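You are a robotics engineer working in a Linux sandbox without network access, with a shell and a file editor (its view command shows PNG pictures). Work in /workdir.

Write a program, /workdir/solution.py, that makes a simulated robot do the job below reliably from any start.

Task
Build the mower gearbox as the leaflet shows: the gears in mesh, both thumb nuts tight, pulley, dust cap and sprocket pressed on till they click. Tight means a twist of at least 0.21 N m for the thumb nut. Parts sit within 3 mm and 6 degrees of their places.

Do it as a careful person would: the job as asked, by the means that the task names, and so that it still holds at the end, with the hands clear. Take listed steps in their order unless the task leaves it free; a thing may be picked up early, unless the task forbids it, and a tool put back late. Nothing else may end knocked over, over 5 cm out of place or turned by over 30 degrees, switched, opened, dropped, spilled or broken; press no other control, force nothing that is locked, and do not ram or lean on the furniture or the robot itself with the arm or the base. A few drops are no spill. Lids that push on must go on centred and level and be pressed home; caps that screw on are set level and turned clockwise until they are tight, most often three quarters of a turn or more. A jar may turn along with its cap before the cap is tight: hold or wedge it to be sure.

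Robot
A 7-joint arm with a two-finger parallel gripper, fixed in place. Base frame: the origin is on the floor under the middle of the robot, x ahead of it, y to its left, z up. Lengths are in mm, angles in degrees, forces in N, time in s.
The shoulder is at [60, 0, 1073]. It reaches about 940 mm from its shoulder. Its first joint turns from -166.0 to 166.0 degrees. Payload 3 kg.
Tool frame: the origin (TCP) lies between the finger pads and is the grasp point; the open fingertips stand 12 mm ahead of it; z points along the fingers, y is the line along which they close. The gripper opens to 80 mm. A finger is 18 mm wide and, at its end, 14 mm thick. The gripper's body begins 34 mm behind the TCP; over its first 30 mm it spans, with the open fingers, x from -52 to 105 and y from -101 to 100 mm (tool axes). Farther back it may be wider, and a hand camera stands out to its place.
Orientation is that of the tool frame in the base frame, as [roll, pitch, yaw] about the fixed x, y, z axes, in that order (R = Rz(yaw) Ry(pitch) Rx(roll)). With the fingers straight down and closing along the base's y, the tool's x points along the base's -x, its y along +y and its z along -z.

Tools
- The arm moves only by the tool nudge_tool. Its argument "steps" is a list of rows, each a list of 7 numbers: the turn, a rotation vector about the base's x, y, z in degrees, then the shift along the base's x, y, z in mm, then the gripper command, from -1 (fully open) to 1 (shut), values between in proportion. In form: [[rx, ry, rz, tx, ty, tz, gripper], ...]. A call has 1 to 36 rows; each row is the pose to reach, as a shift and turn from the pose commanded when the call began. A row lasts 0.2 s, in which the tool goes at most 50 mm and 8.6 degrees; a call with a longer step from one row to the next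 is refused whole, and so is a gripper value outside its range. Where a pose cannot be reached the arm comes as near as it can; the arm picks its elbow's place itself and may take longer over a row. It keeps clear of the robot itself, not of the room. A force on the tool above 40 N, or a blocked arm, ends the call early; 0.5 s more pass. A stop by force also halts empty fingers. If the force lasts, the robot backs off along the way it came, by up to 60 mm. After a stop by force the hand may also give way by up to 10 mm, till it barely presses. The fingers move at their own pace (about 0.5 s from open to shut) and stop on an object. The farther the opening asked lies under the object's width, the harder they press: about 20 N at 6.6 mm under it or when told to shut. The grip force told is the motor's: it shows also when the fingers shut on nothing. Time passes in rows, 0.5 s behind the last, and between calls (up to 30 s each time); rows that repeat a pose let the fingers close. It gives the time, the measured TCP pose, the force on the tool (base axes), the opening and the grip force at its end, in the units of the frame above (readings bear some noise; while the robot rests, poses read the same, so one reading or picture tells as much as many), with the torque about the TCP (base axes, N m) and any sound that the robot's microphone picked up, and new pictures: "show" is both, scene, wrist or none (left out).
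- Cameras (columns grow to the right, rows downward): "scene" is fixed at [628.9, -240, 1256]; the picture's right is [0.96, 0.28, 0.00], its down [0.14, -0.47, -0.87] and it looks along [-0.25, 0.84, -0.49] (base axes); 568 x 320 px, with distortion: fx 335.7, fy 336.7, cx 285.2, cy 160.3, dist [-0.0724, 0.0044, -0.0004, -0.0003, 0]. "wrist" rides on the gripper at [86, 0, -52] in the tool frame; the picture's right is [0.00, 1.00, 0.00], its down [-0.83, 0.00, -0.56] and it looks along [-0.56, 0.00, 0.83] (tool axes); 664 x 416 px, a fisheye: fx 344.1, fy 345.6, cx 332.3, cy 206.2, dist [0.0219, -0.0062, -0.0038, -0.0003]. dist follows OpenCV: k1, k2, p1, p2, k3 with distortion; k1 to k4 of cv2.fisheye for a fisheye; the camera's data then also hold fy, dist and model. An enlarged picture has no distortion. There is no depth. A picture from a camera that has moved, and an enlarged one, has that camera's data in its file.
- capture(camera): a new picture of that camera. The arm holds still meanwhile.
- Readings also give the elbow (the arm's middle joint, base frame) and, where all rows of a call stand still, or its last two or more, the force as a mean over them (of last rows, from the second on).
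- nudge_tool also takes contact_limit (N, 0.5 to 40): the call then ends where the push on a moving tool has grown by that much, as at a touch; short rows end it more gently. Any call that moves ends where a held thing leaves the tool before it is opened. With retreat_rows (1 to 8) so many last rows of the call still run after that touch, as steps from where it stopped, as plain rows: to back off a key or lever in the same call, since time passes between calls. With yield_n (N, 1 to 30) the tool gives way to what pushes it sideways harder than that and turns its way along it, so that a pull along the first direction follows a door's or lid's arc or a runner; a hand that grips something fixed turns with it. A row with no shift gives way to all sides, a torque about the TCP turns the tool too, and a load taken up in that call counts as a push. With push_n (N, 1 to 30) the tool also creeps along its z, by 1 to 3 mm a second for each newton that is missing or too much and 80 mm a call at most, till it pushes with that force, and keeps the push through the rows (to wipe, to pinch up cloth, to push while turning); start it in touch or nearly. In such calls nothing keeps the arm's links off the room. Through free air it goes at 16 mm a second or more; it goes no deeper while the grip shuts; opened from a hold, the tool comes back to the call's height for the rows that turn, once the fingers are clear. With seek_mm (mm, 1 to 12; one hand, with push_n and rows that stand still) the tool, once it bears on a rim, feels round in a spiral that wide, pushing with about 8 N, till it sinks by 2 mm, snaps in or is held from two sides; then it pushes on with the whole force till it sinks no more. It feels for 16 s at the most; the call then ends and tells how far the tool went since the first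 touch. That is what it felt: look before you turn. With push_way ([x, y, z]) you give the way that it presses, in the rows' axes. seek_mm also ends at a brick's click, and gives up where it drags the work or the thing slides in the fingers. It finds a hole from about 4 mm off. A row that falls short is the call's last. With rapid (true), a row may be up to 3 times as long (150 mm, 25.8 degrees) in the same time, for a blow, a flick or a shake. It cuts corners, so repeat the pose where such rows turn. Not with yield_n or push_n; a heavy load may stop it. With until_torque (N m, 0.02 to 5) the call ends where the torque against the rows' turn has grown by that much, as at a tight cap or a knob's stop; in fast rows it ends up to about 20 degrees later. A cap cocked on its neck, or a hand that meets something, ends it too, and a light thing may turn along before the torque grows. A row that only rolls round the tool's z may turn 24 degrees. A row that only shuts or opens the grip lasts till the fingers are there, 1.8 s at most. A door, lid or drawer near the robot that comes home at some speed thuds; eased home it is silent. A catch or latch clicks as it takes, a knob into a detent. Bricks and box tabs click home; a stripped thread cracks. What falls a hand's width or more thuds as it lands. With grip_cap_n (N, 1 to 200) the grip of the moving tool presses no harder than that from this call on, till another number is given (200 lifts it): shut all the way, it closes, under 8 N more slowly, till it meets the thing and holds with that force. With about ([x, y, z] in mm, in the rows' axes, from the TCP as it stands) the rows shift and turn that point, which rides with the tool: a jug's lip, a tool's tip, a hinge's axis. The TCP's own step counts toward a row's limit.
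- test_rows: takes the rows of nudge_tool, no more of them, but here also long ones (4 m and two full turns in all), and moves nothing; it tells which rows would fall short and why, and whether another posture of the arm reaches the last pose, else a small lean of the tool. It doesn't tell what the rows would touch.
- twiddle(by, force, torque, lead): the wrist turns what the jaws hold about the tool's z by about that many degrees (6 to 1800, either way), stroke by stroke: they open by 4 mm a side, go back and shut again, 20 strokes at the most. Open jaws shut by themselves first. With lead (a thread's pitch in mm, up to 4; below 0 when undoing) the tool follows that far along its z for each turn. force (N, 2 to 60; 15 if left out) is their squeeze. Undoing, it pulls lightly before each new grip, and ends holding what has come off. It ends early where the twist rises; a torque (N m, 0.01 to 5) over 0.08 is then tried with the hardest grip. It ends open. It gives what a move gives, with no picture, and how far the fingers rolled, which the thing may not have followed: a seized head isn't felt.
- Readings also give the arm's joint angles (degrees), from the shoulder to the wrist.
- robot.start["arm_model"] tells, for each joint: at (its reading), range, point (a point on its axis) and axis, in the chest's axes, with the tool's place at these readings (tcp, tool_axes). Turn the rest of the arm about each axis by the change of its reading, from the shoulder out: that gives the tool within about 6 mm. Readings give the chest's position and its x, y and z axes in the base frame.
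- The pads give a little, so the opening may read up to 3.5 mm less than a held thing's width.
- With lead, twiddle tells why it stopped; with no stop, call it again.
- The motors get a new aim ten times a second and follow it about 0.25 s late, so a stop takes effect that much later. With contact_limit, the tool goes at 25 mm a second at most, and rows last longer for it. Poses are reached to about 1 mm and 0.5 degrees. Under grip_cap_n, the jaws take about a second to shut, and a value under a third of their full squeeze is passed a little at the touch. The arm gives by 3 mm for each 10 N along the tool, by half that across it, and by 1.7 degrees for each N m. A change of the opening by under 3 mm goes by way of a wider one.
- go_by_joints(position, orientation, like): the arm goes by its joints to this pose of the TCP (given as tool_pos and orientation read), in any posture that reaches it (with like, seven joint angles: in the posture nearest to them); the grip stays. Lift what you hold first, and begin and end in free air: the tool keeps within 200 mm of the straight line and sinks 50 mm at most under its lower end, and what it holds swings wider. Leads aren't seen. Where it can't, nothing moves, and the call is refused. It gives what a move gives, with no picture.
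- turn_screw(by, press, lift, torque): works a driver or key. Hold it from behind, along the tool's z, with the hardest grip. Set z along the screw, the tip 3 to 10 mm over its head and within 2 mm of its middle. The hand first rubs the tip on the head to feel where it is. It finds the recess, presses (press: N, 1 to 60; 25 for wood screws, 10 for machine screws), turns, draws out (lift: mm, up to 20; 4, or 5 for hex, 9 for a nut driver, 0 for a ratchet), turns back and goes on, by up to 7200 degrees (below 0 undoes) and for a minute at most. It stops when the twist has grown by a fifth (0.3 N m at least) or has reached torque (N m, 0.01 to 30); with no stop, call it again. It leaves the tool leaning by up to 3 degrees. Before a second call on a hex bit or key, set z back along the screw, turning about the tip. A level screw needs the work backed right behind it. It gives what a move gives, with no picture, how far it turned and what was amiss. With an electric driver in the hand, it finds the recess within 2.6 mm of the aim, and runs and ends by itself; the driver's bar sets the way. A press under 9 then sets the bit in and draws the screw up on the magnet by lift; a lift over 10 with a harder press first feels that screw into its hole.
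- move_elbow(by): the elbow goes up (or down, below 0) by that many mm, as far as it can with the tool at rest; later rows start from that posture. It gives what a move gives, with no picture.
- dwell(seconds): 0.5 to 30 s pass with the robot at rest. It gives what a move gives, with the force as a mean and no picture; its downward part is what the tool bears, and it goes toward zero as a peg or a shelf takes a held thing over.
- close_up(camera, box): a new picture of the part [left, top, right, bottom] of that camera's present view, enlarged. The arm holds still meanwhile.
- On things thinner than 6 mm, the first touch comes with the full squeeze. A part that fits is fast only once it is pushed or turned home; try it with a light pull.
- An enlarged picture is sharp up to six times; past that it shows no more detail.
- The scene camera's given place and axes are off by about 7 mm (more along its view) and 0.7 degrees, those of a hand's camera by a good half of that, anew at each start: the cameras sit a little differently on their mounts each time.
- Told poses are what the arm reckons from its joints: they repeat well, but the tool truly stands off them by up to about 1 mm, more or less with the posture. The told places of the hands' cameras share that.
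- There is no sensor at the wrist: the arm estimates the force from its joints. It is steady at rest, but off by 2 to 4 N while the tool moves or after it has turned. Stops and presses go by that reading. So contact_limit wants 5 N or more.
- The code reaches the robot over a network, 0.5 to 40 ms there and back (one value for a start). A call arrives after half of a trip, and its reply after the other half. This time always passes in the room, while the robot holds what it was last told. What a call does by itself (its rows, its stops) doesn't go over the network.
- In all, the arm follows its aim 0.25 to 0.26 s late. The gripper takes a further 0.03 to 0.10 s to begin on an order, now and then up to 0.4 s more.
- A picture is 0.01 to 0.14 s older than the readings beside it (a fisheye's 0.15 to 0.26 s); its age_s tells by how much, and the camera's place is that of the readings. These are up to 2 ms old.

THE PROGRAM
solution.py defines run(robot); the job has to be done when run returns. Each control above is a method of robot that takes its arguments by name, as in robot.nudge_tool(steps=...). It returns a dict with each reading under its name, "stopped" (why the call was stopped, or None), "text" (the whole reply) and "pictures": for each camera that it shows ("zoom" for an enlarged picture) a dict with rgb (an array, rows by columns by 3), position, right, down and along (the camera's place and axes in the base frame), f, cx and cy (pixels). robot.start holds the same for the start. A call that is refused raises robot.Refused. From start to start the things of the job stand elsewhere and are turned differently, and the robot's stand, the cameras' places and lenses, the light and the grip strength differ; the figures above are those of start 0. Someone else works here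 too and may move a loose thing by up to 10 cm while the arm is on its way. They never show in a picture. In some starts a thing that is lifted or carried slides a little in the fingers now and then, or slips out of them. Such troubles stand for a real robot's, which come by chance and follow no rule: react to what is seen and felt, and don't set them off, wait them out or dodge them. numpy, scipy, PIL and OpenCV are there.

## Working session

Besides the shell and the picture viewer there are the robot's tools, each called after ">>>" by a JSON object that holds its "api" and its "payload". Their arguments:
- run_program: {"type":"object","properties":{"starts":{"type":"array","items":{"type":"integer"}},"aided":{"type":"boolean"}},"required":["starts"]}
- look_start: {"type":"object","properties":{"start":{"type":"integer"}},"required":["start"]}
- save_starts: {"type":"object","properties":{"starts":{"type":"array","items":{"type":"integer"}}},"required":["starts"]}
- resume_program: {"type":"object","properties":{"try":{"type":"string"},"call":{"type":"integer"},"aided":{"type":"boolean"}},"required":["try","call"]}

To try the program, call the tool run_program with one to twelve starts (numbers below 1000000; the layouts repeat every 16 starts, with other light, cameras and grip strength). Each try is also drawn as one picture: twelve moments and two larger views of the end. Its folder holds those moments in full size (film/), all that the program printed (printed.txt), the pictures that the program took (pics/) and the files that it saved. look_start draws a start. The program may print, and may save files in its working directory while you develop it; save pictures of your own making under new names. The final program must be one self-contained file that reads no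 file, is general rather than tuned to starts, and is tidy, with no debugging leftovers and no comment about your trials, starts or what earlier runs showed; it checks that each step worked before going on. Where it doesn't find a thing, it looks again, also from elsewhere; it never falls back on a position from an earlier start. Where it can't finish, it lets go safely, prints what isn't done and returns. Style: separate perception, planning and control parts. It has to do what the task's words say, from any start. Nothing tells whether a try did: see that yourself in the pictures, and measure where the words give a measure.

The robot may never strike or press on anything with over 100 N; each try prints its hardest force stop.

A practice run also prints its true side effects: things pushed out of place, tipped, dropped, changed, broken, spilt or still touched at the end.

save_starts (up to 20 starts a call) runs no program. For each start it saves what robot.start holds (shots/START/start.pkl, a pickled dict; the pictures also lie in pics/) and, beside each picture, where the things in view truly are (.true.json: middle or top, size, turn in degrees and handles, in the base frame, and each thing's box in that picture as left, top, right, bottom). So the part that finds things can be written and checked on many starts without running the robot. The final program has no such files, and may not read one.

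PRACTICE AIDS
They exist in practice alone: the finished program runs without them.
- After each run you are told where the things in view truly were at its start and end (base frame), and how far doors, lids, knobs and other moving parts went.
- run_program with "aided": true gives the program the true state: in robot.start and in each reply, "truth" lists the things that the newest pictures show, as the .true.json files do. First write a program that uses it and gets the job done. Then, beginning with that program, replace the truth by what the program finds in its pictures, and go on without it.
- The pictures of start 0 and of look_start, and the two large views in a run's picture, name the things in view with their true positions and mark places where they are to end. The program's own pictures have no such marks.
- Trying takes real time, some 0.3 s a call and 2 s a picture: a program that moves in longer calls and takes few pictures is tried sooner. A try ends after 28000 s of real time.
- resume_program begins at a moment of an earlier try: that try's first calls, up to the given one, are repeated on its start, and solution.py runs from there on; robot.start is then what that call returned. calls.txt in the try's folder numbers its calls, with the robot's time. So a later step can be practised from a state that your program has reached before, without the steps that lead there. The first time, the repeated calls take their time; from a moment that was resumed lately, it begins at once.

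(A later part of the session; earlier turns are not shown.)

>>> {"api": "run_program", "payload": {"starts": [1]}}

```text
start 1: the program ran to its end; ended at 112 s after 66 calls; force stops 0; side effects: none; picture: runs/005_start1/film.png
truly, at the start (base frame, mm): flanged bush middle [379.0, 158.0, 749.0], turned -78.0 degrees; flanged bush middle [763.0, 271.0, 749.0], turned -123.0 degrees; flanged bush middle [547.0, 311.0, 763.0], turned -138.0 degrees; flanged bush middle [388.0, -140.0, 749.0], turned -106.0 degrees; flanged bush middle [736.0, 72.0, 751.0], turned 152.0 degrees; flanged bush middle [735.0, -161.0, 751.0], turned 41.0 degrees; pinion shaft middle [737.0, 196.0, 782.0], turned -58.0 degrees; double gear shaft middle [627.0, 545.0, 777.0], turned 124.0 degrees; large gear shaft middle [530.0, 385.0, 796.0], turned -90.0 degrees; pillar middle [528.0, -214.0, 774.0], turned -151.0 degrees; pillar middle [739.0, 28.0, 760.0], turned 69.0 degrees; bridge plate middle [470.0, 140.0, 771.0], turned -90.0 degrees; thumb nut middle [447.0, -155.0, 764.0], turned 146.0 degrees; thumb nut middle [764.0, -31.0, 750.0], turned -77.0 degrees; belt pulley middle [530.0, -75.0, 764.0], turned -90.0 degrees; dust cap middle [440.0, -79.0, 764.0], turned 102.0 degrees
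truly, at the end (base frame, mm): flanged bush middle [379.0, 158.0, 749.0], turned -78.0 degrees; flanged bush middle [547.0, 311.0, 763.0], turned -138.0 degrees; flanged bush middle [388.0, -140.0, 749.0], turned -106.0 degrees; flanged bush middle [736.0, 72.0, 751.0], turned 152.0 degrees; flanged bush middle [735.0, -161.0, 751.0], turned 41.0 degrees; pinion shaft middle [737.0, 196.0, 782.0], turned -58.0 degrees; double gear shaft middle [627.0, 545.0, 777.0], turned 124.0 degrees; large gear shaft middle [530.0, 385.0, 796.0], turned -90.0 degrees; pillar middle [528.0, -214.0, 774.0], turned -151.0 degrees; pillar middle [739.0, 28.0, 760.0], turned 69.0 degrees; bridge plate middle [470.0, 140.0, 771.0], turned -90.0 degrees; thumb nut middle [447.0, -155.0, 764.0], turned 146.0 degrees; thumb nut middle [764.0, -31.0, 750.0], turned -77.0 degrees; belt pulley middle [530.0, -75.0, 764.0], turned -90.0 degrees; dust cap middle [440.0, -79.0, 764.0], turned 102.0 degrees; drive sprocket middle [453.0, -217.0, 764.0], turned -102.0 degrees
'cy': 401.6, 'age_s': 0.177, 'rgb': (664, 664, 3)}
lying0 5.54 times; it has an f, cx and cy of its own {'position': array([ 672.9, -223.3,  977.3]), 'right': array([-0.0635,  0.9967,  0.0504]), 'down': array([0.9932, 0.0582, 0.1002]), 'along': array([ 0.0969,  0.0564, -0.9937]), 'f': 1907.8, 'cx': -59.8, 'cy': -35.5, 'age_s': 0.177, 'rgb': (664, 664, 3)}
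lying1 5.91 times; it has an f, cx and cy of its own {'position': array([ 474.1, -294.7,  940. ]), 'right': array([-0.4175,  0.9084, -0.0254]), 'down': array([0.5058, 0.2554, 0.824 ]), 'along': array([ 0.755 ,  0.3312, -0.566 ]), 'f': 2033.2, 'cx': 241.4, 'cy': 260.1, 'age_s': 0.176, 'rgb': (664, 664, 3)}
hole0 2.57 times; it has an f, cx and cy of its own {'position': array([ 548.3,   78.2, 1006.4]), 'right': array([-0.0675,  0.9965,  0.0479]), 'down': array([0.993 , 0.0624, 0.0996]), 'along': array([ 0.0963,  0.0543, -0.9939]), 'f': 883.6, 'cx': 127.0, 'cy': 133.5, 'age_s': 0.162, 'rgb': (664, 664, 3)}
hole1 2.70 times; it has an f, cx and cy of its own {'position': array([351.1, 113. , 956.4]), 'right': array([ 0.0967,  0.9951, -0.0226]), 'down': array([ 0.5654, -0.0362,  0.824 ]), 'along': array([ 0.8191, -0.0924, -0.5662]), 'f': 928.3, 'cx': 145.0, 'cy': 325.8, 'age_s': 0.157, 'rgb': (664, 664, 3)}
stud0 2.88 times; it has an f, cx and cy of its own {'position': array([ 548.2,  -21.5, 1036.3]), 'right': array([-0.0656,  0.9968,  0.0454]), 'down': array([0.9932, 0.0608, 0.0995]), 'along': array([ 0.0964,  0.0516, -0.994 ]), 'f': 989.5, 'cx': 106.4, 'cy': 120.1, 'age_s': 0.176, 'rgb': (664, 664, 3)}
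stud1 3.01 times; it has an f, cx and cy of its own {'position': array([351.4,  13. , 986.3]), 'right': array([ 0.0971,  0.995 , -0.0251]), 'down': array([ 0.5694, -0.0349,  0.8214]), 'along': array([ 0.8163, -0.094 , -0.5699]), 'f': 1037.2, 'cx': 124.5, 'cy': 318.6, 'age_s': 0.171, 'rgb': (664, 664, 3)}
bridge0 2.56 times; it has an f, cx and cy of its own {'position': array([ 408.4,   18.4, 1002.7]), 'right': array([-0.0666,  0.9967,  0.0464]), 'down': array([0.9933, 0.0618, 0.0974]), 'along': array([ 0.0943,  0.0526, -0.9941]), 'f': 882.0, 'cx': 124.0, 'cy': 133.6, 'age_s': 0.179, 'rgb': (664, 664, 3)}
bridge1 2.66 times; it has an f, cx and cy of its own {'position': array([257.6,  43.5, 970.1]), 'right': array([ 0.0457,  0.9987, -0.0219]), 'down': array([ 0.7447, -0.0195,  0.667 ]), 'along': array([ 0.6657, -0.0467, -0.7447]), 'f': 915.7, 'cx': 145.5, 'cy': 219.9, 'age_s': 0.178, 'rgb': (664, 664, 3)}
```

```bash
cd /workdir; d=$(ls -d runs/* | tail -1); head -8 $d/printed.txt | cut -c1-200; cat > mont.py <<'EOF'
import sys,cv2,numpy as np
out,cols,size=sys.argv[1],int(sys.argv[2]),int(sys.argv[3])
ims=[]
for f in sys.argv[4:]:
    im=cv2.imread(f); s=size/im.shape[1]
    im=cv2.resize(im,None,fx=s,fy=s,interpolation=cv2.INTER_AREA)
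    cv2.putText(im,f.split('/')[-1][:-4],(4,16),0,0.5,(0,255,255),1); ims.append(im)
h=max(i.shape[0] for i in ims)
ims=[cv2.copyMakeBorder(i,0,h-i.shape[0],0,size-i.shape[1],0) for i in ims]
while len(ims)%cols: ims.append(ims[0]*0)
cv2.imwrite(out,np.vstack([np.hstack(ims[i:i+cols]) for i in range(0,len(ims),cols)]))
EOF
python3 mont.py v/m1.png 4 480 $d/{bush,large,pinion,double,pillar,nut}{0,1}.png; python3 mont.py v/m2.png 4 480 $d/{pulley,cap,sprocket,lying,hole,stud,bridge}{0,1}.png
```

```text
180 10 [645.1, 139.8, 996.7] [645.  140.  996.7] [7.2, 28.1, 5.7, 87.8, 2.7, 87.7, 12.0] 2.0 2.0
180 40 [531.9, 139.9, 984.9] [532.  140.  985.2] [9.6, -5.1, 7.2, 140.0, -1.7, 39.4, 18.4] 1.7 1.8
130 20 [611.5, 139.0, 980.2] [611.2 138.6 980.1] [6.9, 13.1, 4.1, 114.5, 12.9, 60.3, 53.8] 2.0 1.5
90 30 [610.2, 181.7, 995.7] [610.  181.2 995.6] [15.3, 9.4, 2.1, 118.6, 4.7, 50.8, 104.5] 1.9 1.7
220 25 [598.0, 130.4, 979.7] [598.  129.9 979.5] [5.5, 11.2, 9.7, 116.8, -6.7, 60.4, -21.1] 2.7 1.8
250 10 [622.0, 173.0, 996.6] [622.  172.9 996.7] [11.6, 20.9, 12.5, 100.4, -22.1, 77.6, -37.6] 1.3 1.4
170 0 [674.4, 128.6, 917.3] [674.2 128.7 917.7] [6.2, 45.1, 3.2, 72.0, 8.3, 95.1, 17.3] 2.0 1.7
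bush0 5.86 times; it has an f, cx and cy of its own {'position': array([548.4, 310.3, 983.2]), 'right': array([0.0014, 1.    , 0.0027]), 'down': array([ 0.9957, -0.0016,  0.0924]), 'along': array([ 0.
```

View /workdir/v/m1.png

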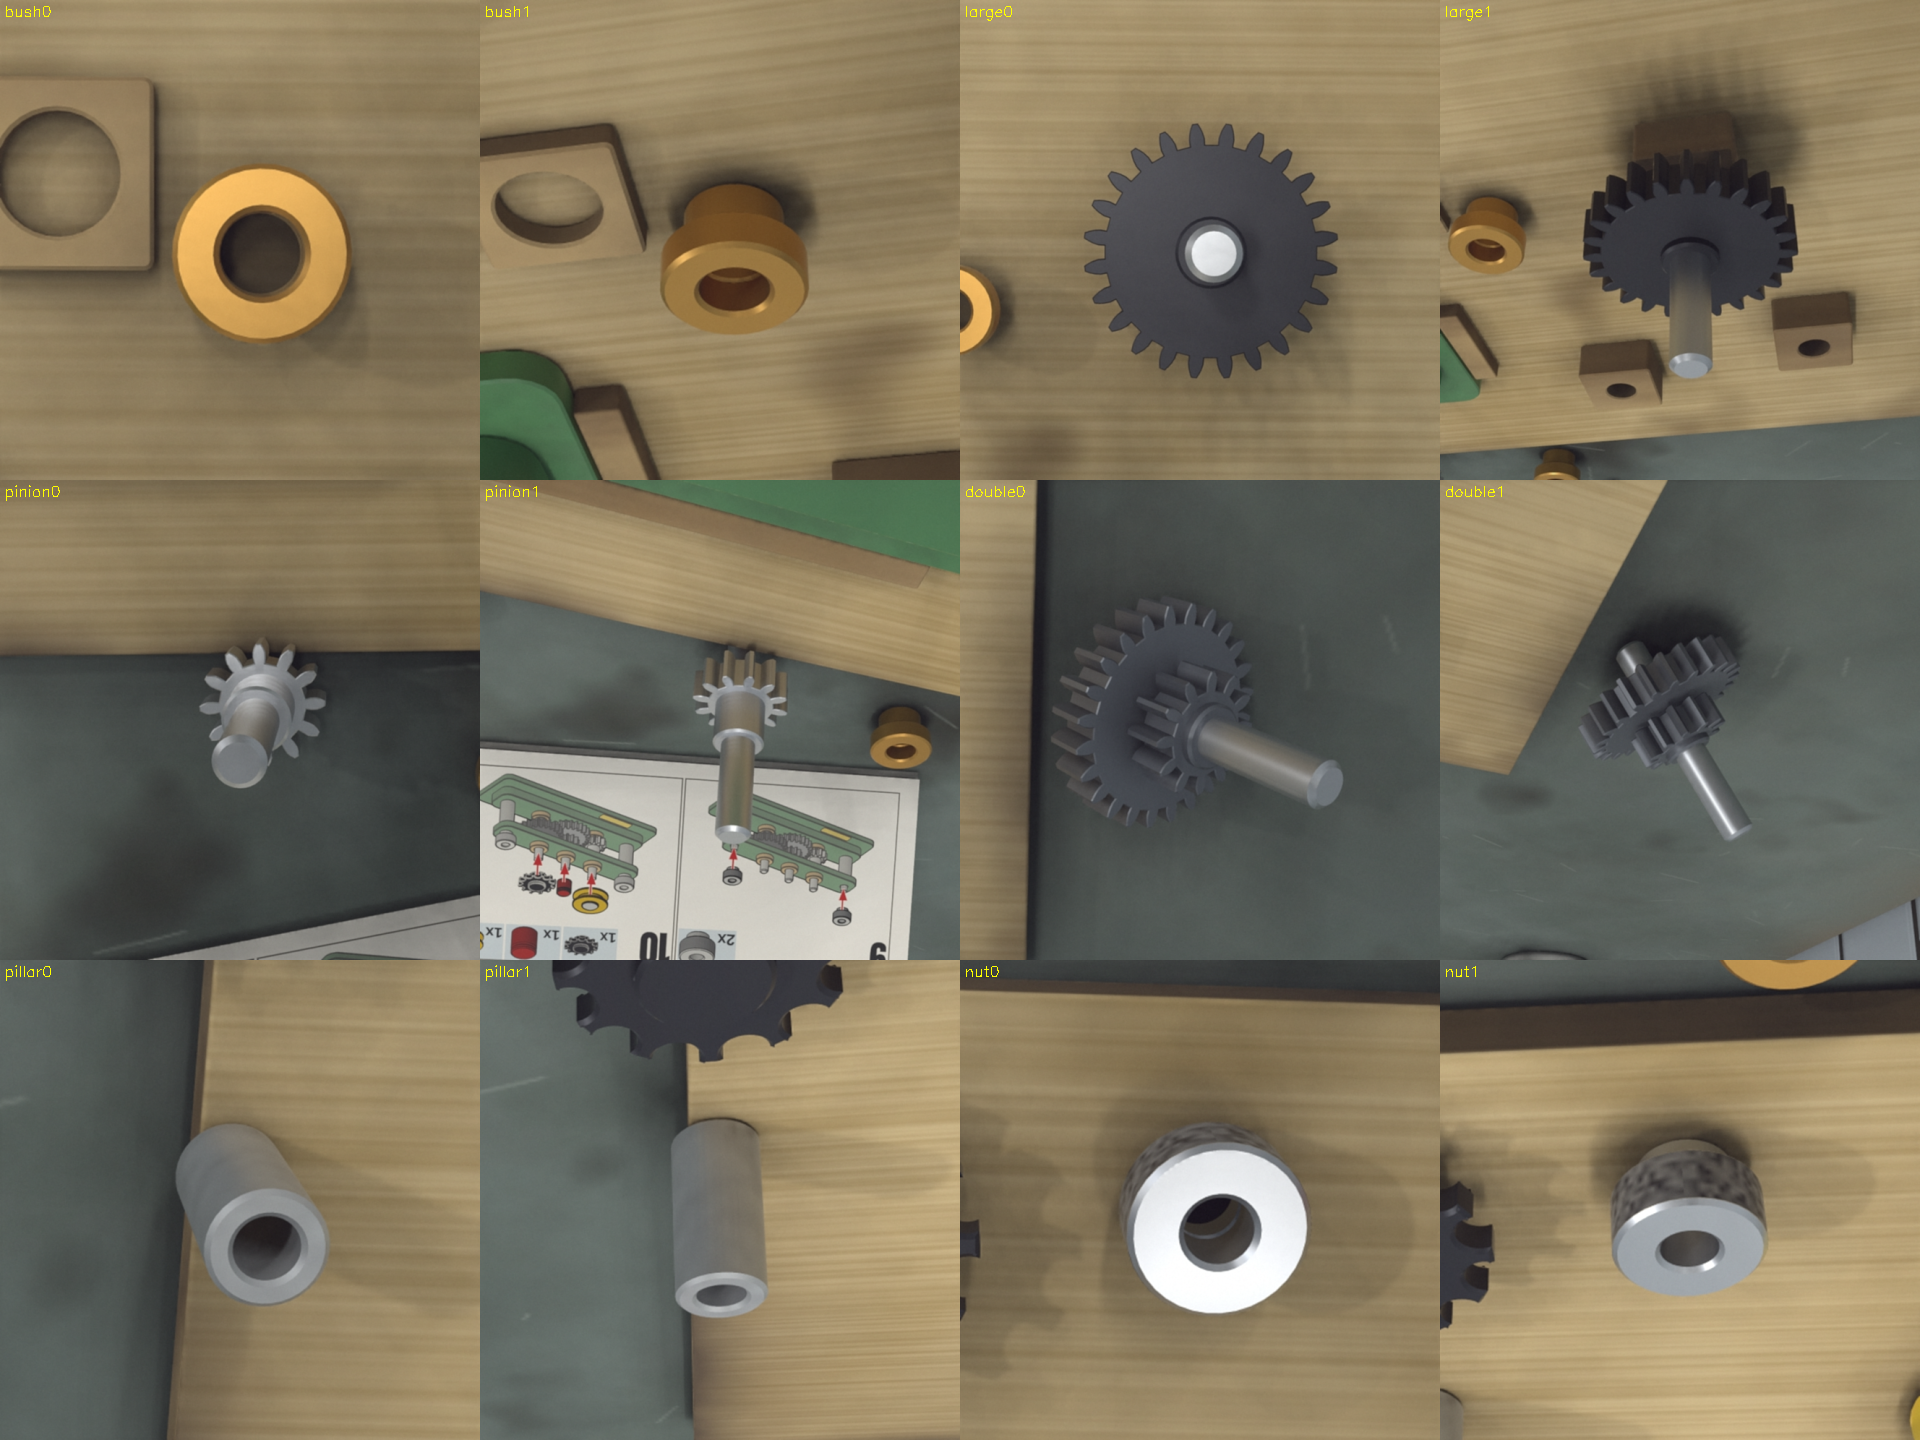

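View /workdir/v/m2.png

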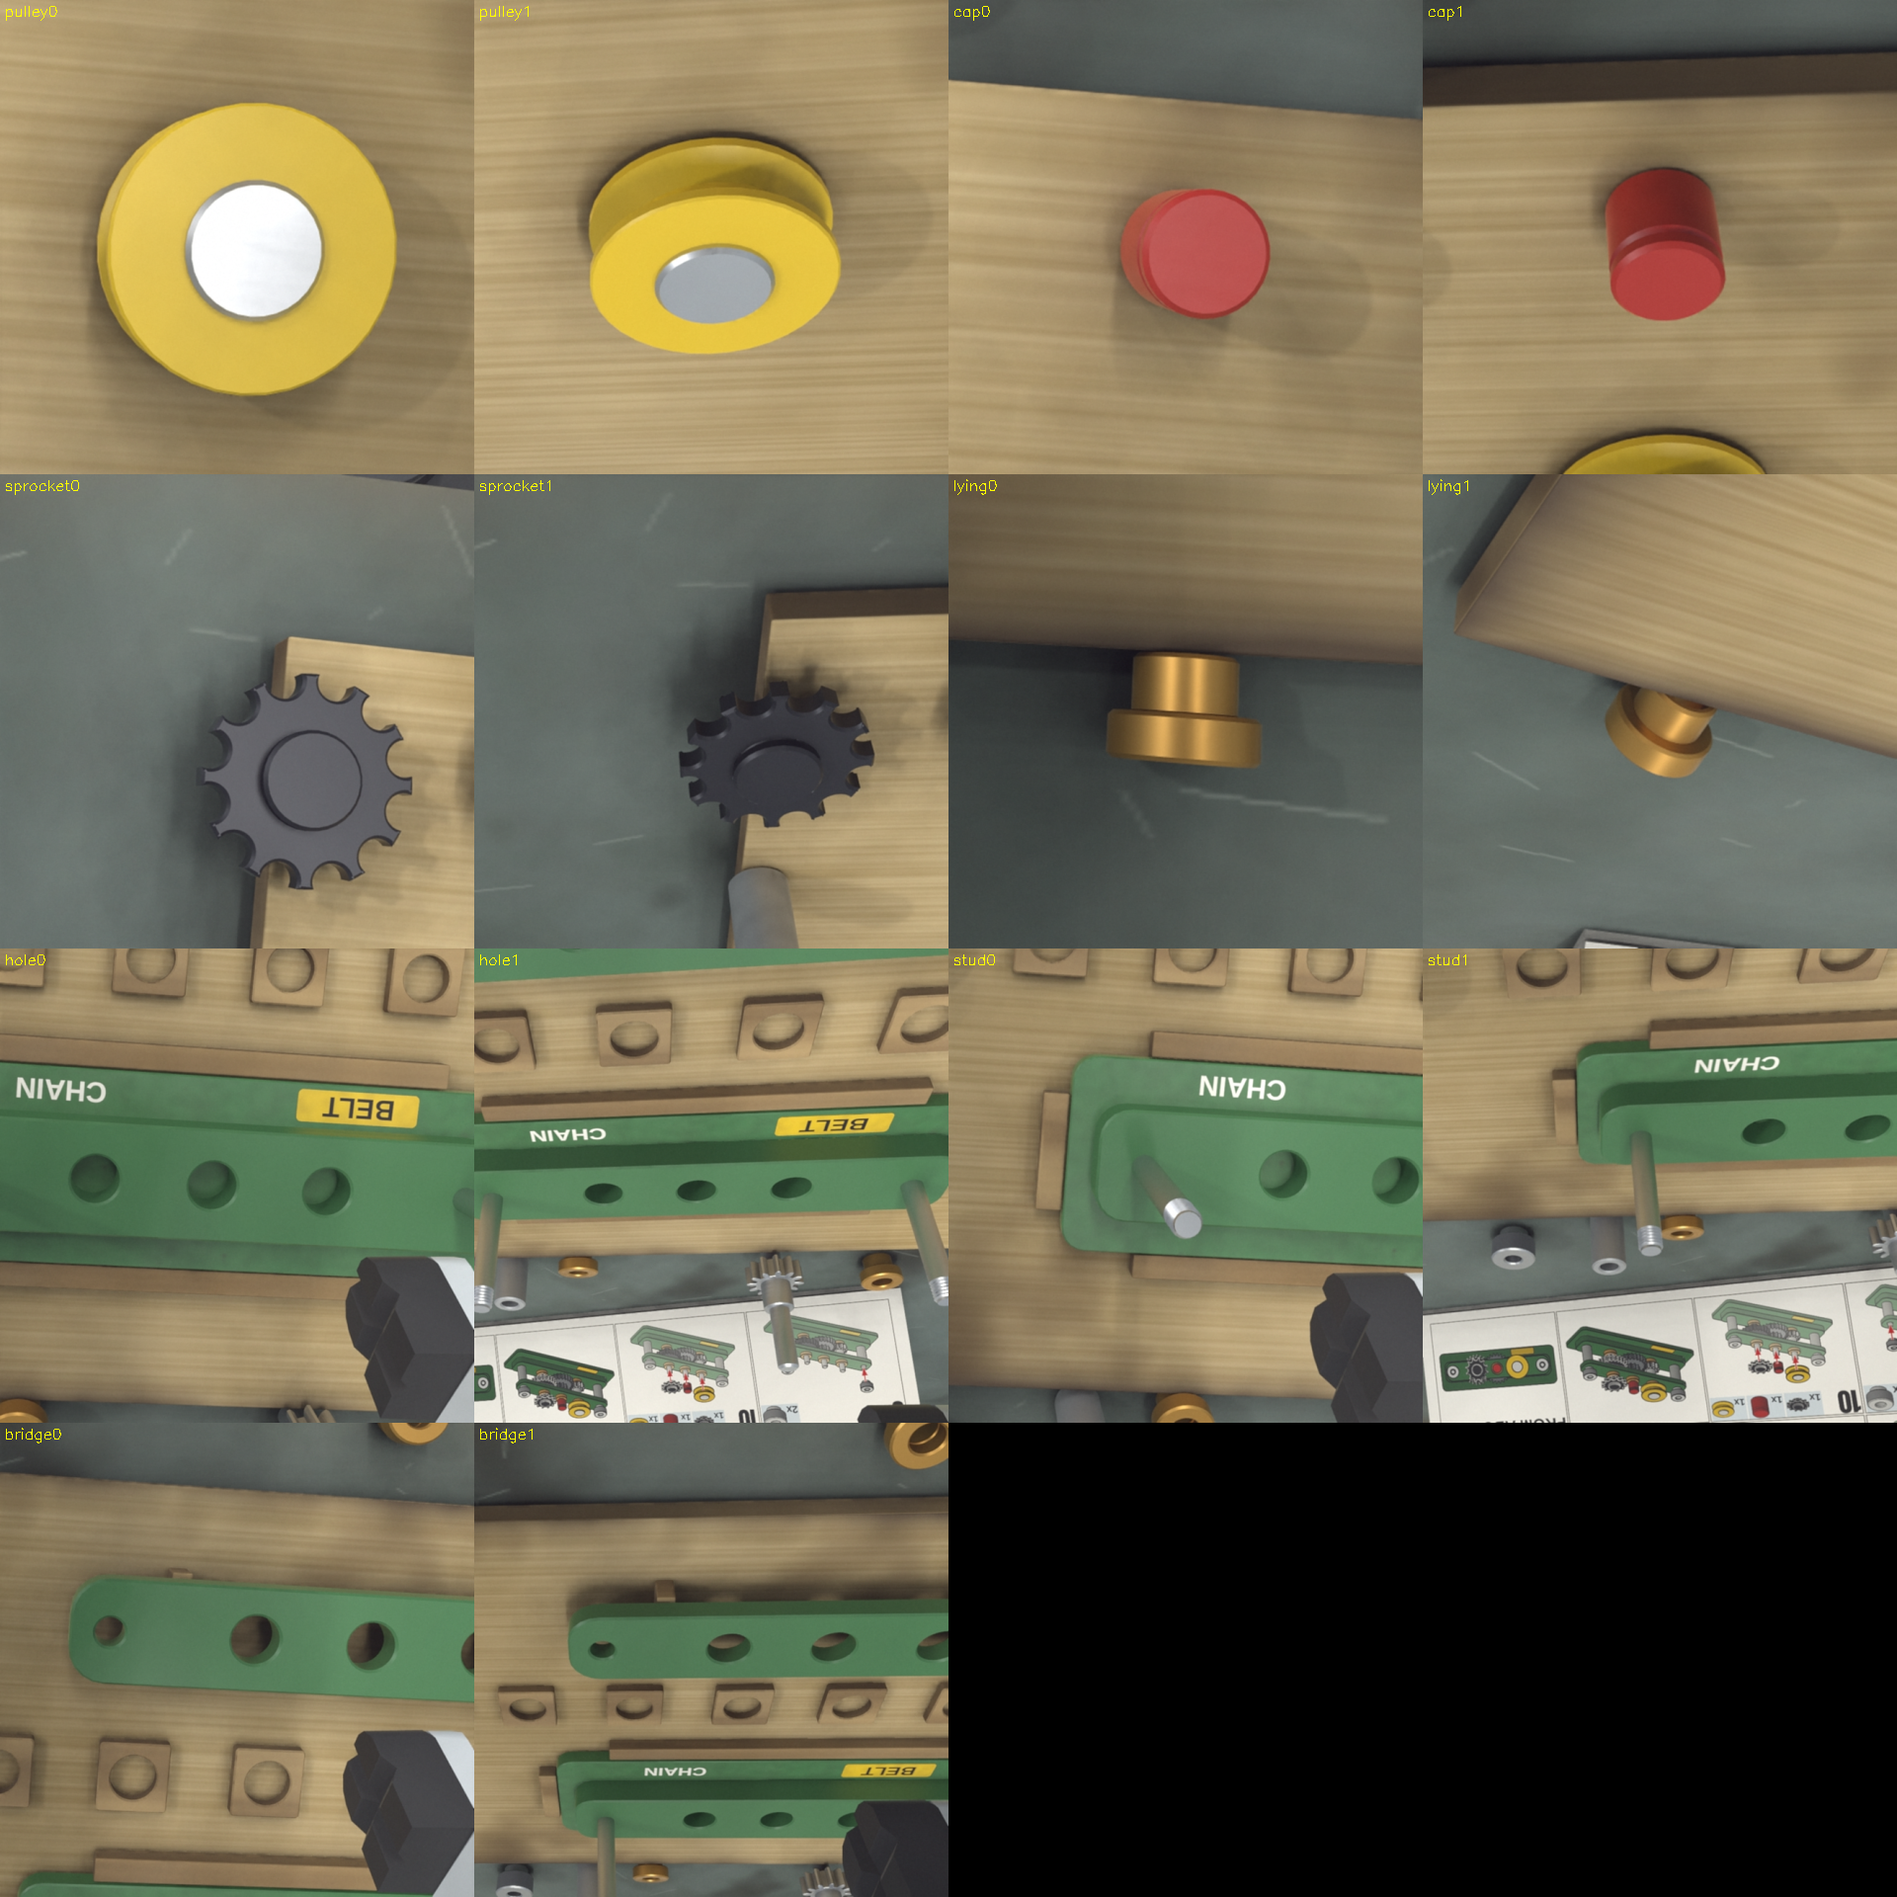

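```bash
cd /workdir; python3 -c "
import pickle
for n,p,o,j,z in pickle.load(open('runs/005_start1/log.pkl','rb')): print(n,p,o,j)
"
```

```text
cal [645.1, 139.8, 996.7] [179.8, -24.0, -179.9] [7.2, 28.1, 5.7, 87.8, 2.7, 87.7, 12.0]
cal [531.9, 139.9, 984.9] [180.0, 6.0, 179.8] [9.6, -5.1, 7.2, 140.0, -1.7, 39.4, 18.4]
cal [611.5, 139.0, 980.2] [-179.7, -14.0, 130.0] [6.9, 13.1, 4.1, 114.5, 12.9, 60.3, 53.8]
cal [610.2, 181.7, 995.7] [179.9, -4.2, 90.0] [15.3, 9.4, 2.1, 118.6, 4.7, 50.8, 104.5]
cal [598.0, 130.4, 979.7] [-179.8, -9.0, -140.1] [5.5, 11.2, 9.7, 116.8, -6.7, 60.4, -21.1]
cal [622.0, 173.0, 996.6] [-180.0, -24.1, -110.1] [11.6, 20.9, 12.5, 100.4, -22.1, 77.6, -37.6]
cal [674.4, 128.6, 917.3] [179.9, -33.8, 170.2] [6.2, 45.1, 3.2, 72.0, 8.3, 95.1, 17.3]
bush [599.6, 311.4, 895.7] [179.8, -28.9, -179.9] [19.3, 40.6, 8.9, 83.6, 7.3, 82.0, 24.7]
bush [450.1, 327.6, 914.4] [179.9, 21.1, 170.0] [40.7, 5.1, -0.1, 141.4, -40.6, 25.2, 86.5]
large [582.4, 385.4, 928.8] [179.9, -29.0, -179.9] [24.7, 42.7, 10.1, 75.2, 8.8, 87.0, 31.2]
large [433.5, 402.4, 947.8] [180.0, 20.9, 170.0] [46.4, 6.9, 3.3, 132.4, -33.7, 34.5, 86.6]
pinion [746.1, 220.9, 918.2] [-179.7, -22.9, 178.9] [15.1, 70.0, 2.9, 26.6, 4.0, 105.3, 17.9]
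pinion [587.2, 182.7, 950.8] [179.6, 27.1, -161.4] [26.5, 5.8, -6.6, 142.6, 5.4, 4.5, -3.9]
double [627.5, 509.3, 919.3] [179.1, -15.2, -178.1] [38.8, 69.6, 1.3, 28.0, 8.6, 93.9, 37.3]
double [468.3, 470.3, 951.6] [-179.1, 35.0, -158.0] [72.6, 16.1, -26.3, 126.9, -51.0, 11.5, 75.3]
pillar [528.3, -249.9, 915.9] [179.0, -15.1, -177.9] [22.4, 24.7, -51.1, 119.3, 14.3, 59.4, -39.1]
pillar [379.6, -233.1, 935.3] [-178.9, 34.9, 172.6] [12.7, -23.8, -65.0, 172.6, -20.3, -8.3, -26.8]
nut [447.4, -190.6, 906.2] [179.1, -15.0, -178.1] [20.3, 4.1, -44.5, 140.0, -3.8, 51.0, -23.6]
nut [343.6, -178.8, 919.6] [-178.4, 19.5, 175.4] [4.0, -33.9, -58.9, 173.7, -56.5, 18.1, 4.4]
pulley [576.2, -116.4, 900.7] [176.4, -30.2, -174.1] [32.6, 38.1, -50.0, 104.7, 19.8, 81.1, -32.1]
pulley [426.3, -99.1, 919.7] [-178.9, 19.8, 175.0] [25.1, -21.6, -55.2, 166.9, -55.6, 12.2, 27.5]
cap [486.5, -119.8, 900.3] [176.4, -29.9, -174.0] [45.5, 27.0, -60.8, 125.3, 15.4, 72.0, -32.6]
cap [357.7, -105.1, 917.3] [-178.6, 12.6, 176.5] [18.8, -40.4, -57.3, 173.8, -60.1, 32.5, 21.6]
sprocket [507.1, -278.6, 897.9] [174.8, -36.9, -171.7] [109.0, -43.5, -126.1, 100.9, -41.6, 94.8, -7.5]
sprocket [357.7, -261.6, 917.2] [-178.9, 12.5, 176.5] [18.7, -28.7, -72.4, 160.2, -44.8, 26.6, -10.0]
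lying [724.7, -214.9, 890.1] [176.7, -28.4, -174.7] [151.3, -73.4, -137.4, 32.5, -43.7, 110.5, -11.9]
lying [565.2, -252.4, 922.8] [-178.5, 21.3, -154.7] [72.9, -50.1, -103.3, 129.3, -55.4, 36.4, -20.9]
hole [599.7, 86.8, 919.2] [176.8, -28.4, -174.5] [136.2, -47.7, -116.7, 100.4, -30.9, 87.1, 26.6]
hole [450.8, 103.9, 939.0] [-178.7, 21.3, 175.0] [64.7, -25.0, -56.7, 160.4, -68.0, 28.4, 72.2]
stud [599.9, -13.6, 949.3] [177.0, -28.4, -174.8] [127.2, -42.3, -117.1, 100.5, -30.1, 90.5, 16.7]
stud [450.8, 3.8, 968.3] [-178.5, 21.1, 175.0] [43.5, -34.1, -51.7, 163.7, -61.7, 30.4, 49.9]
bridge [459.8, 26.5, 915.2] [176.9, -28.5, -174.6] [108.4, -21.4, -104.6, 133.9, -17.1, 71.2, 13.6]
bridge [351.0, 39.2, 929.7] [-178.8, 7.7, 177.6] [49.6, -51.5, -55.6, 173.8, -60.0, 50.9, 50.8]
```

```bash
cd /workdir
cat > ba.py <<'EOF'
import numpy as np, cv2, pickle
from scipy.spatial.transform import Rotation as Rot
from scipy.optimize import least_squares
log=pickle.load(open('runs/005_start1/log.pkl','rb'))
V=[l[4] for l in log]
def RC(z,h,e=None):
    R=np.array([z['right'],z['down'],z['along']]).T; u,s,vt=np.linalg.svd(R); R=u@vt
    c=z['position']+R@h[3:]; R=R@Rot.from_rotvec(h[:3]/1000).as_matrix()
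    if e is not None: c=c+e[3:]; R=Rot.from_rotvec(e[:3]/1000).as_matrix()@R
    return R,c
def rays(z,R,uv):
    d=np.c_[(uv[:,0]-z['cx'])/z['f'],(uv[:,1]-z['cy'])/z['f'],np.ones(len(uv))]@R.T
    return d/np.linalg.norm(d,axis=1,keepdims=True)
def tri(c1,d1,c2,d2):
    n=np.cross(d1,d2); nn=np.linalg.norm(n,axis=1); gap=(n@(c2-c1))/nn
    t=np.einsum('ij,ij->i',np.cross(c2-c1,d2),n)/nn**2
    return gap,c1+d1*t[:,None]
if __name__=='__main__':
    sift=cv2.SIFT_create(contrastThreshold=0.01)
    F=[sift.detectAndCompute(cv2.cvtColor(z['rgb'],cv2.COLOR_RGB2GRAY),None) for z in V]
    M=[]; h=np.zeros(6)
    for i in range(len(V)):
        for j in range(i):
            ms=[m for m,n in cv2.BFMatcher().knnMatch(F[i][1],F[j][1],2) if m.distance<.7*n.distance]
            if len(ms)<10: continue
            a=np.array([F[i][0][m.queryIdx].pt for m in ms])-.25; b=np.array([F[j][0][m.trainIdx].pt for m in ms])-.25
            R1,c1=RC(V[i],h); R2,c2=RC(V[j],h)
            g,X=tri(c1,rays(V[i],R1,a),c2,rays(V[j],R2,b))
            ok=(abs(g)<8)&(X[:,2]>720)&(X[:,2]<900)
            if ok.sum()>=10: M.append((i,j,a[ok],b[ok]))
    print(len(M),sum(len(m[2]) for m in M))
    def res(x,per):
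        P=[RC(z,x[:6],x[6+6*k:12+6*k] if per else None) for k,z in enumerate(V)]
        o=[tri(P[i][1],rays(V[i],P[i][0],a),P[j][1],rays(V[j],P[j][0],b))[0]/.15 for i,j,a,b in M]
        if per: o.append(x[6:]/np.tile([1,1,1,.4,.4,.4],len(V)))
        return np.concatenate(o)
    s=least_squares(res,np.zeros(6),args=(0,),loss='soft_l1'); s=least_squares(res,s.x,args=(0,),loss='cauchy'); print(s.x.round(2),np.median(abs(s.fun))*.15)
    s=least_squares(res,np.r_[s.x,np.zeros(6*len(V))],args=(1,),loss='cauchy',max_nfev=30); print(s.x[:6].round(2),np.median(abs(s.fun))*.15)
    print(s.x[6:].reshape(-1,6).round(2)[:9])
    P=[RC(z,s.x[:6],s.x[6+6*k:12+6*k]) for k,z in enumerate(V)]
    X=np.vstack([tri(P[i][1],rays(V[i],P[i][0],a),P[j][1],rays(V[j],P[j][0],b))[1] for i,j,a,b in M])
    hh,e=np.histogram(X[:,2],np.arange(735,790,.5)); print([(e[i],hh[i]) for i in np.argsort(-hh)[:14]])
    pickle.dump(P,open('v/poses5.pkl','wb'))
EOF
time python3 ba.py
```

```text
82 5125
[-3.47  7.33 -5.39 -3.67 -3.47 -1.32] 0.21016819347759302
[ -0.95   6.84  -3.98  -0.67 -19.81 127.07] 0.03555337321844732
[[-3.800e-01  9.500e-01  4.100e-01 -1.100e+00 -1.000e-01 -1.880e+01]
 [ 3.400e-01 -5.800e-01  2.300e-01  3.225e+01  1.200e-01 -3.370e+00]
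 [ 2.500e-01 -2.700e-01  1.600e-01  1.600e-01 -1.474e+01 -3.180e+00]
 [-1.030e+00  2.400e-01  1.800e-01 -1.303e+01 -3.414e+01 -1.090e+01]
 [ 5.000e-01  2.400e-01  3.600e-01  6.490e+00  1.569e+01 -9.400e-01]
 [-2.600e-01 -6.700e-01 -1.200e-01 -7.990e+00  1.096e+01 -1.876e+01]
 [-3.500e-01  4.300e-01  4.000e-02 -9.440e+00 -7.300e-01  2.714e+01]
 [ 0.000e+00  0.000e+00  0.000e+00 -0.000e+00  0.000e+00 -0.000e+00]
 [ 0.000e+00  1.331e+01 -1.600e-01 -3.400e-01 -1.000e-02 -2.710e+00]]
[(np.float64(753.0), np.int64(35)), (np.float64(755.0), np.int64(32)), (np.float64(753.5), np.int64(21)), (np.float64(754.5), np.int64(19)), (np.float64(754.0), np.int64(18)), (np.float64(752.0), np.int64(11)), (np.float64(752.5), np.int64(11)), (np.float64(746.5), np.int64(8)), (np.float64(756.0), np.int64(7)), (np.float64(762.0), np.int64(7)), (np.float64(755.5), np.int64(6)), (np.float64(761.5), np.int64(6)), (np.float64(779.5), np.int64(6)), (np.float64(768.0), np.int64(6))]
real	2m32.646s
user	2m58.952s
sys	0m4.009s
```

```bash
cd /workdir; python3 - <<'EOF'
s=open('ba.py').read()
a=s.index("    def res(x,per):"); b=s.index("    P=[RC(z,s.x[:6]")
s=s[:a]+'''    I=np.concatenate([[m[0]]*len(m[2]) for m in M]); J=np.concatenate([[m[1]]*len(m[2]) for m in M])
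    A=np.vstack([rays(V[m[0]],np.eye(3),m[2]) for m in M]); B=np.vstack([rays(V[m[1]],np.eye(3),m[3]) for m in M])
    def res(x,per):
        P=[RC(z,x[:6],x[6+6*k:12+6*k] if per else None) for k,z in enumerate(V)]
        R=np.array([p[0] for p in P]); C=np.array([p[1] for p in P])
        d1=np.einsum('nij,nj->ni',R[I],A); d2=np.einsum('nij,nj->ni',R[J],B); b=C[J]-C[I]
        n1=np.cross(b,d1); n2=np.cross(b,d2)
        e=np.einsum('ij,ij->i',n1,d2)/np.sqrt((n1**2).sum(1)+(n2**2).sum(1))/3e-4
        e=np.sign(e)*np.sqrt(np.log1p(e*e)*2)
        return np.r_[e,x[6:]/np.tile([.7,.7,.7,.3,.3,.3],len(V))] if per else e
    s=least_squares(res,np.array([-3,7,-5,-3,-3,-1.]),args=(0,)); print(s.x.round(2),np.median(abs(s.fun)))
    s=least_squares(res,np.r_[s.x,np.zeros(6*len(V))],args=(1,),max_nfev=25); print(s.x[:6].round(2),np.median(abs(s.fun)))
    np.set_printoptions(suppress=True); print(s.x[6:].reshape(-1,6).round(2)[:9])
'''+s[b:]
open('ba.py','w').write(s)
EOF
time OMP_NUM_THREADS=1 python3 ba.py
cat > ortho.py <<'EOF'
import pickle,numpy as np,cv2
from ba import V,log
P=pickle.load(open('v/poses5.pkl','rb'))
def ortho(k,o,ex,ey,w,h,s,grid=10):
    z=V[k]; R,c=P[k]
    u,v=np.meshgrid((np.arange(int(w*s))/s-w/2),(np.arange(int(h*s))/s-h/2))
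    X=np.array(o)+u[...,None]*np.array(ex)+v[...,None]*np.array(ey)
    q=(X-c)@R
    im=cv2.remap(z['rgb'][:,:,::-1].copy(),(q[...,0]/q[...,2]*z['f']+z['cx']).astype('f4'),(q[...,1]/q[...,2]*z['f']+z['cy']).astype('f4'),cv2.INTER_CUBIC)
    for t in np.arange(-int(w/2/grid)*grid,w/2,grid):
        x=int(round((t+w/2)*s)); im[::4,x]=(255,0,255) if t==0 else (255,255,0); cv2.putText(im,'%g'%t,(x+1,10),0,.33,(255,255,255),1)
    for t in np.arange(-int(h/2/grid)*grid,h/2,grid):
        y=int(round((t+h/2)*s)); im[y,::4]=(255,0,255) if t==0 else (255,255,0); cv2.putText(im,'%g'%t,(1,y-1),0,.33,(255,255,255),1)
    return im
EOF
python3 -c "
from ortho import *
cv2.imwrite('v/o1.png',np.vstack([ortho(k,[610,140,z],[0,-1,0],[-1,0,0],280,100,6) for k,z in ((0,778),(1,778),(3,778))]))
"
```

```text
82 5125
[-3.44  7.62 -5.26 -3.76 -3.47 -1.31] 1.503132305725072
[-1.57  7.34 -4.78 -3.7  -2.68 -1.19] 0.7944506646788235
[[-0.32  0.37  0.41  0.2  -0.   -0.34]
 [ 0.33 -0.49  0.28  0.03 -0.07 -0.01]
 [ 0.77 -0.3   0.27  0.01  0.05 -0.34]
 [-0.14 -0.27  0.28  0.15  0.11 -0.39]
 [ 0.07  0.57  0.14  0.23 -0.19 -0.02]
 [-0.67 -1.04  0.01 -0.16  0.07 -0.17]
 [-0.38  0.51  0.23 -0.   -0.16 -0.01]
 [-0.   -0.   -0.    0.   -0.   -0.  ]
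 [-0.11 -0.21 -0.13 -0.11 -0.08  0.13]]
[(np.float64(763.5), np.int64(1211)), (np.float64(763.0), np.int64(801)), (np.float64(754.5), np.int64(174)), (np.float64(755.0), np.int64(148)), (np.float64(764.0), np.int64(118)), (np.float64(755.5), np.int64(114)), (np.float64(754.0), np.int64(80)), (np.float64(762.5), np.int64(77)), (np.float64(756.5), np.int64(76)), (np.float64(756.0), np.int64(75)), (np.float64(753.5), np.int64(73)), (np.float64(758.5), np.int64(61)), (np.float64(757.0), np.int64(57)), (np.float64(753.0), np.int64(56))]
real	0m51.450s
user	1m10.472s
sys	0m2.972s
```

View /workdir/v/o1.png

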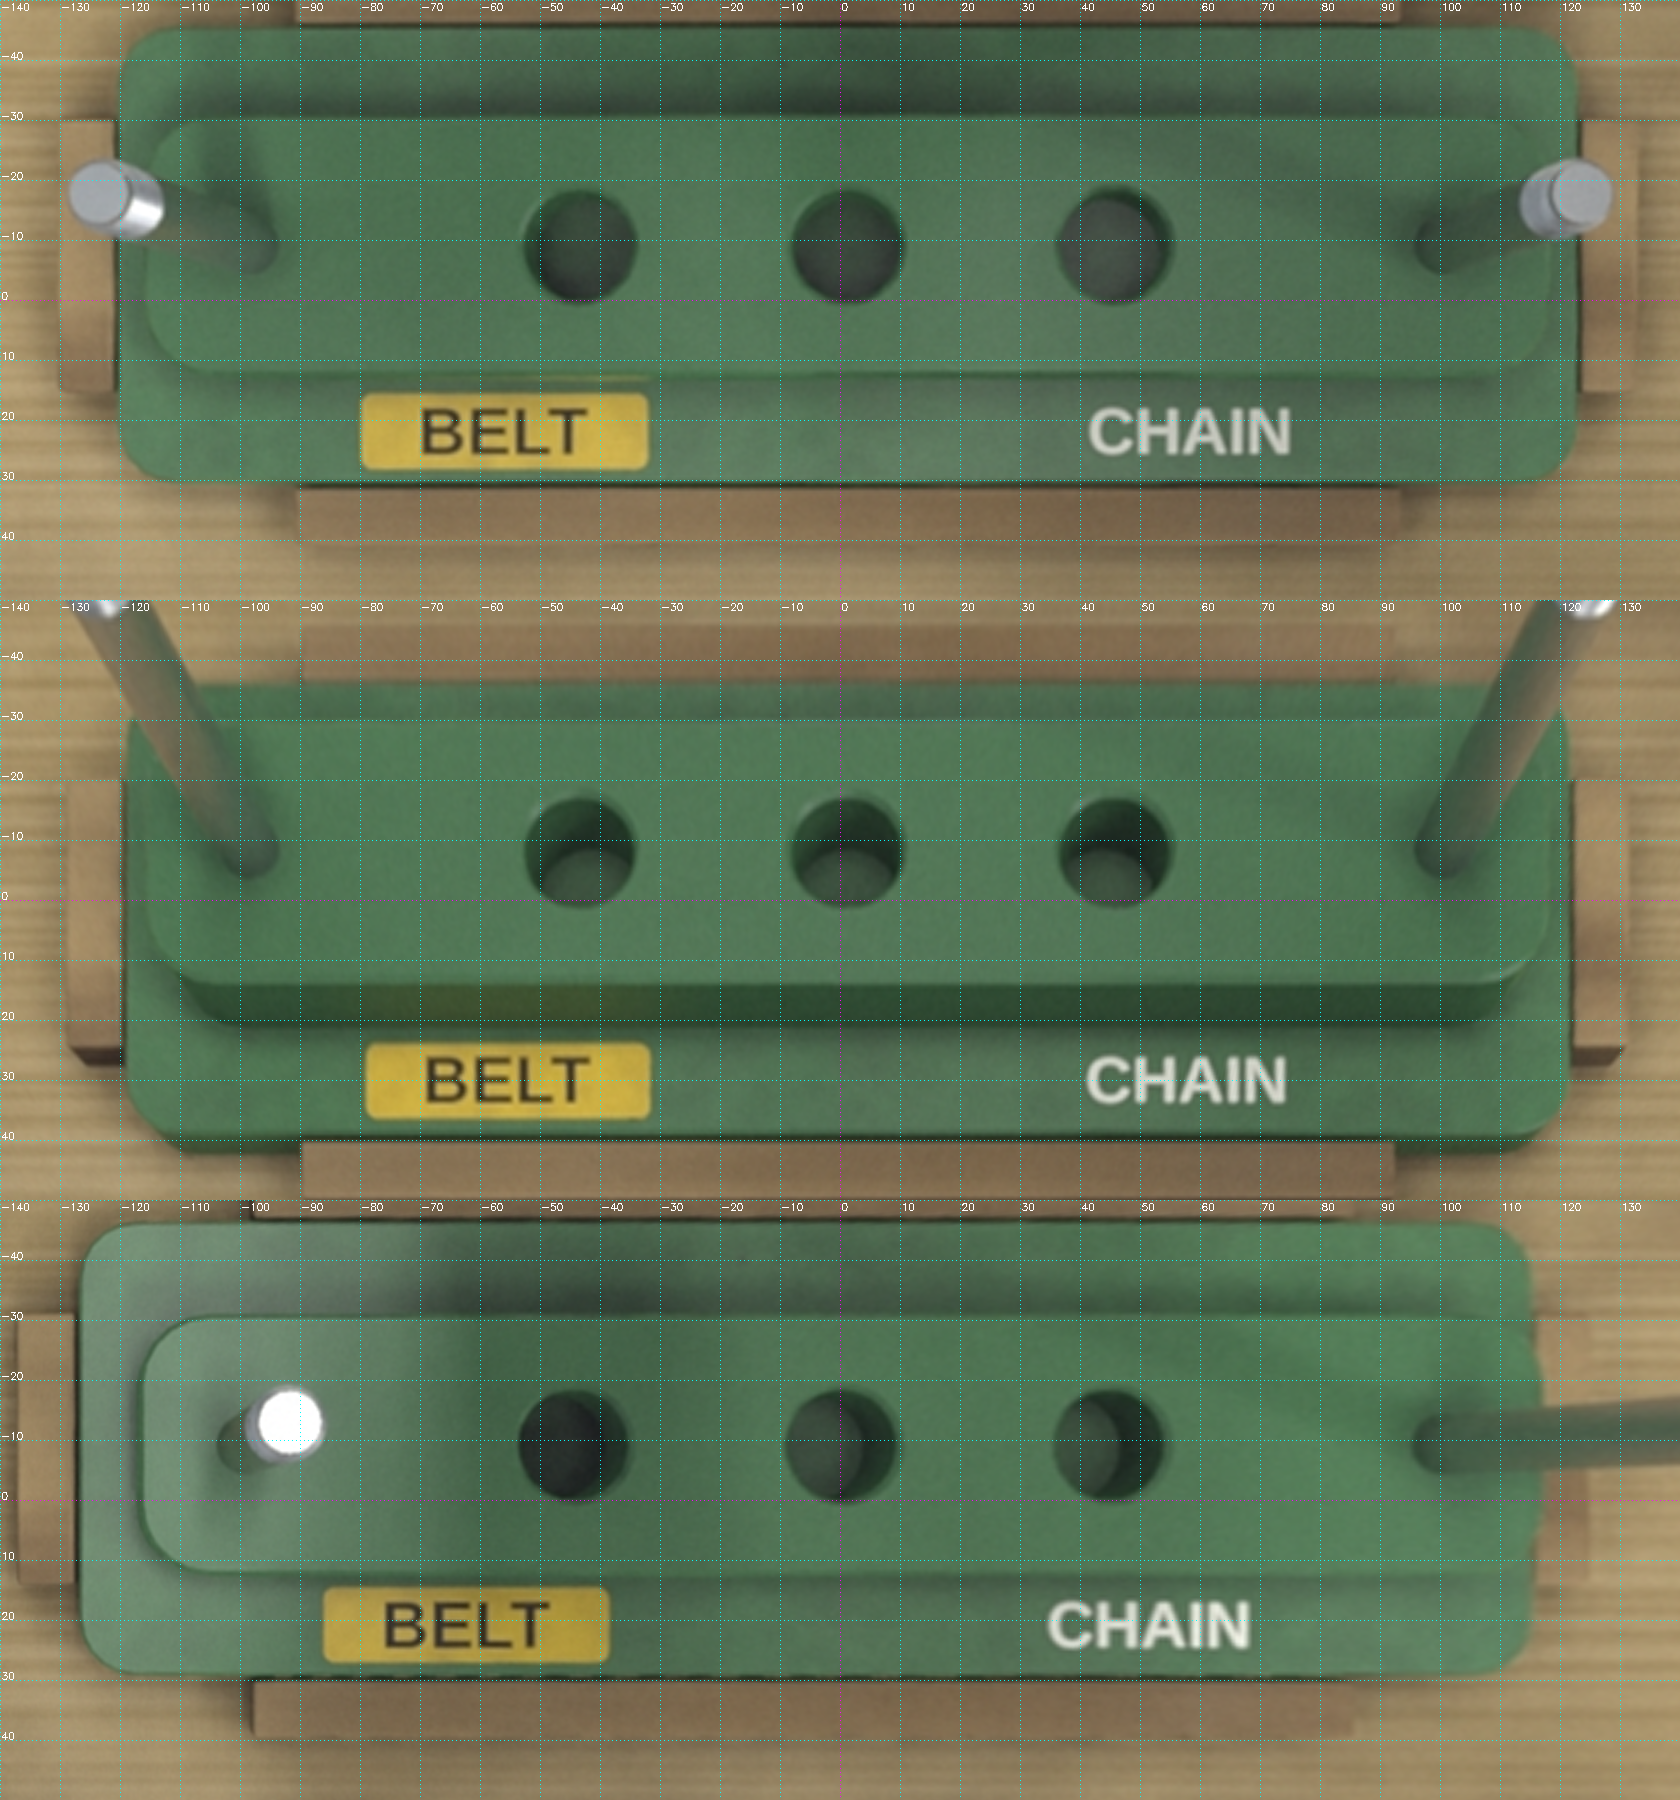

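```bash
cd /workdir; python3 -c "
from ortho import *
names=[l[0] for l in log]
def side(name,pt,w,h,s,zc,grid=5):
    k=names.index(name)+1; c=P[k][1]; d=np.array(pt)-c[:2]; d/=np.linalg.norm(d)
    im=ortho(k,[pt[0],pt[1],zc],[d[1],-d[0],0],[0,0,-1],w,h,s,grid)
    cv2.putText(im,name+' z0=%g'%zc,(30,30),0,.6,(0,255,255),1); return im
a=np.hstack([side('bush',[547,311],40,50,12,764),side('nut',[447,-155],40,50,12,764),side('cap',[440,-79],30,50,12,764),side('pulley',[530,-75],55,50,12,764)])
b=np.hstack([side('large',[530,385],70,100,9,794),side('pinion',[737,196],50,100,9,780),side('sprocket',[453,-217],60,100,9,764),side('stud',[620,40],40,100,9,806)])
cv2.imwrite('v/o1.png',np.vstack([a,b]))
"
```

```text
(no output)
```

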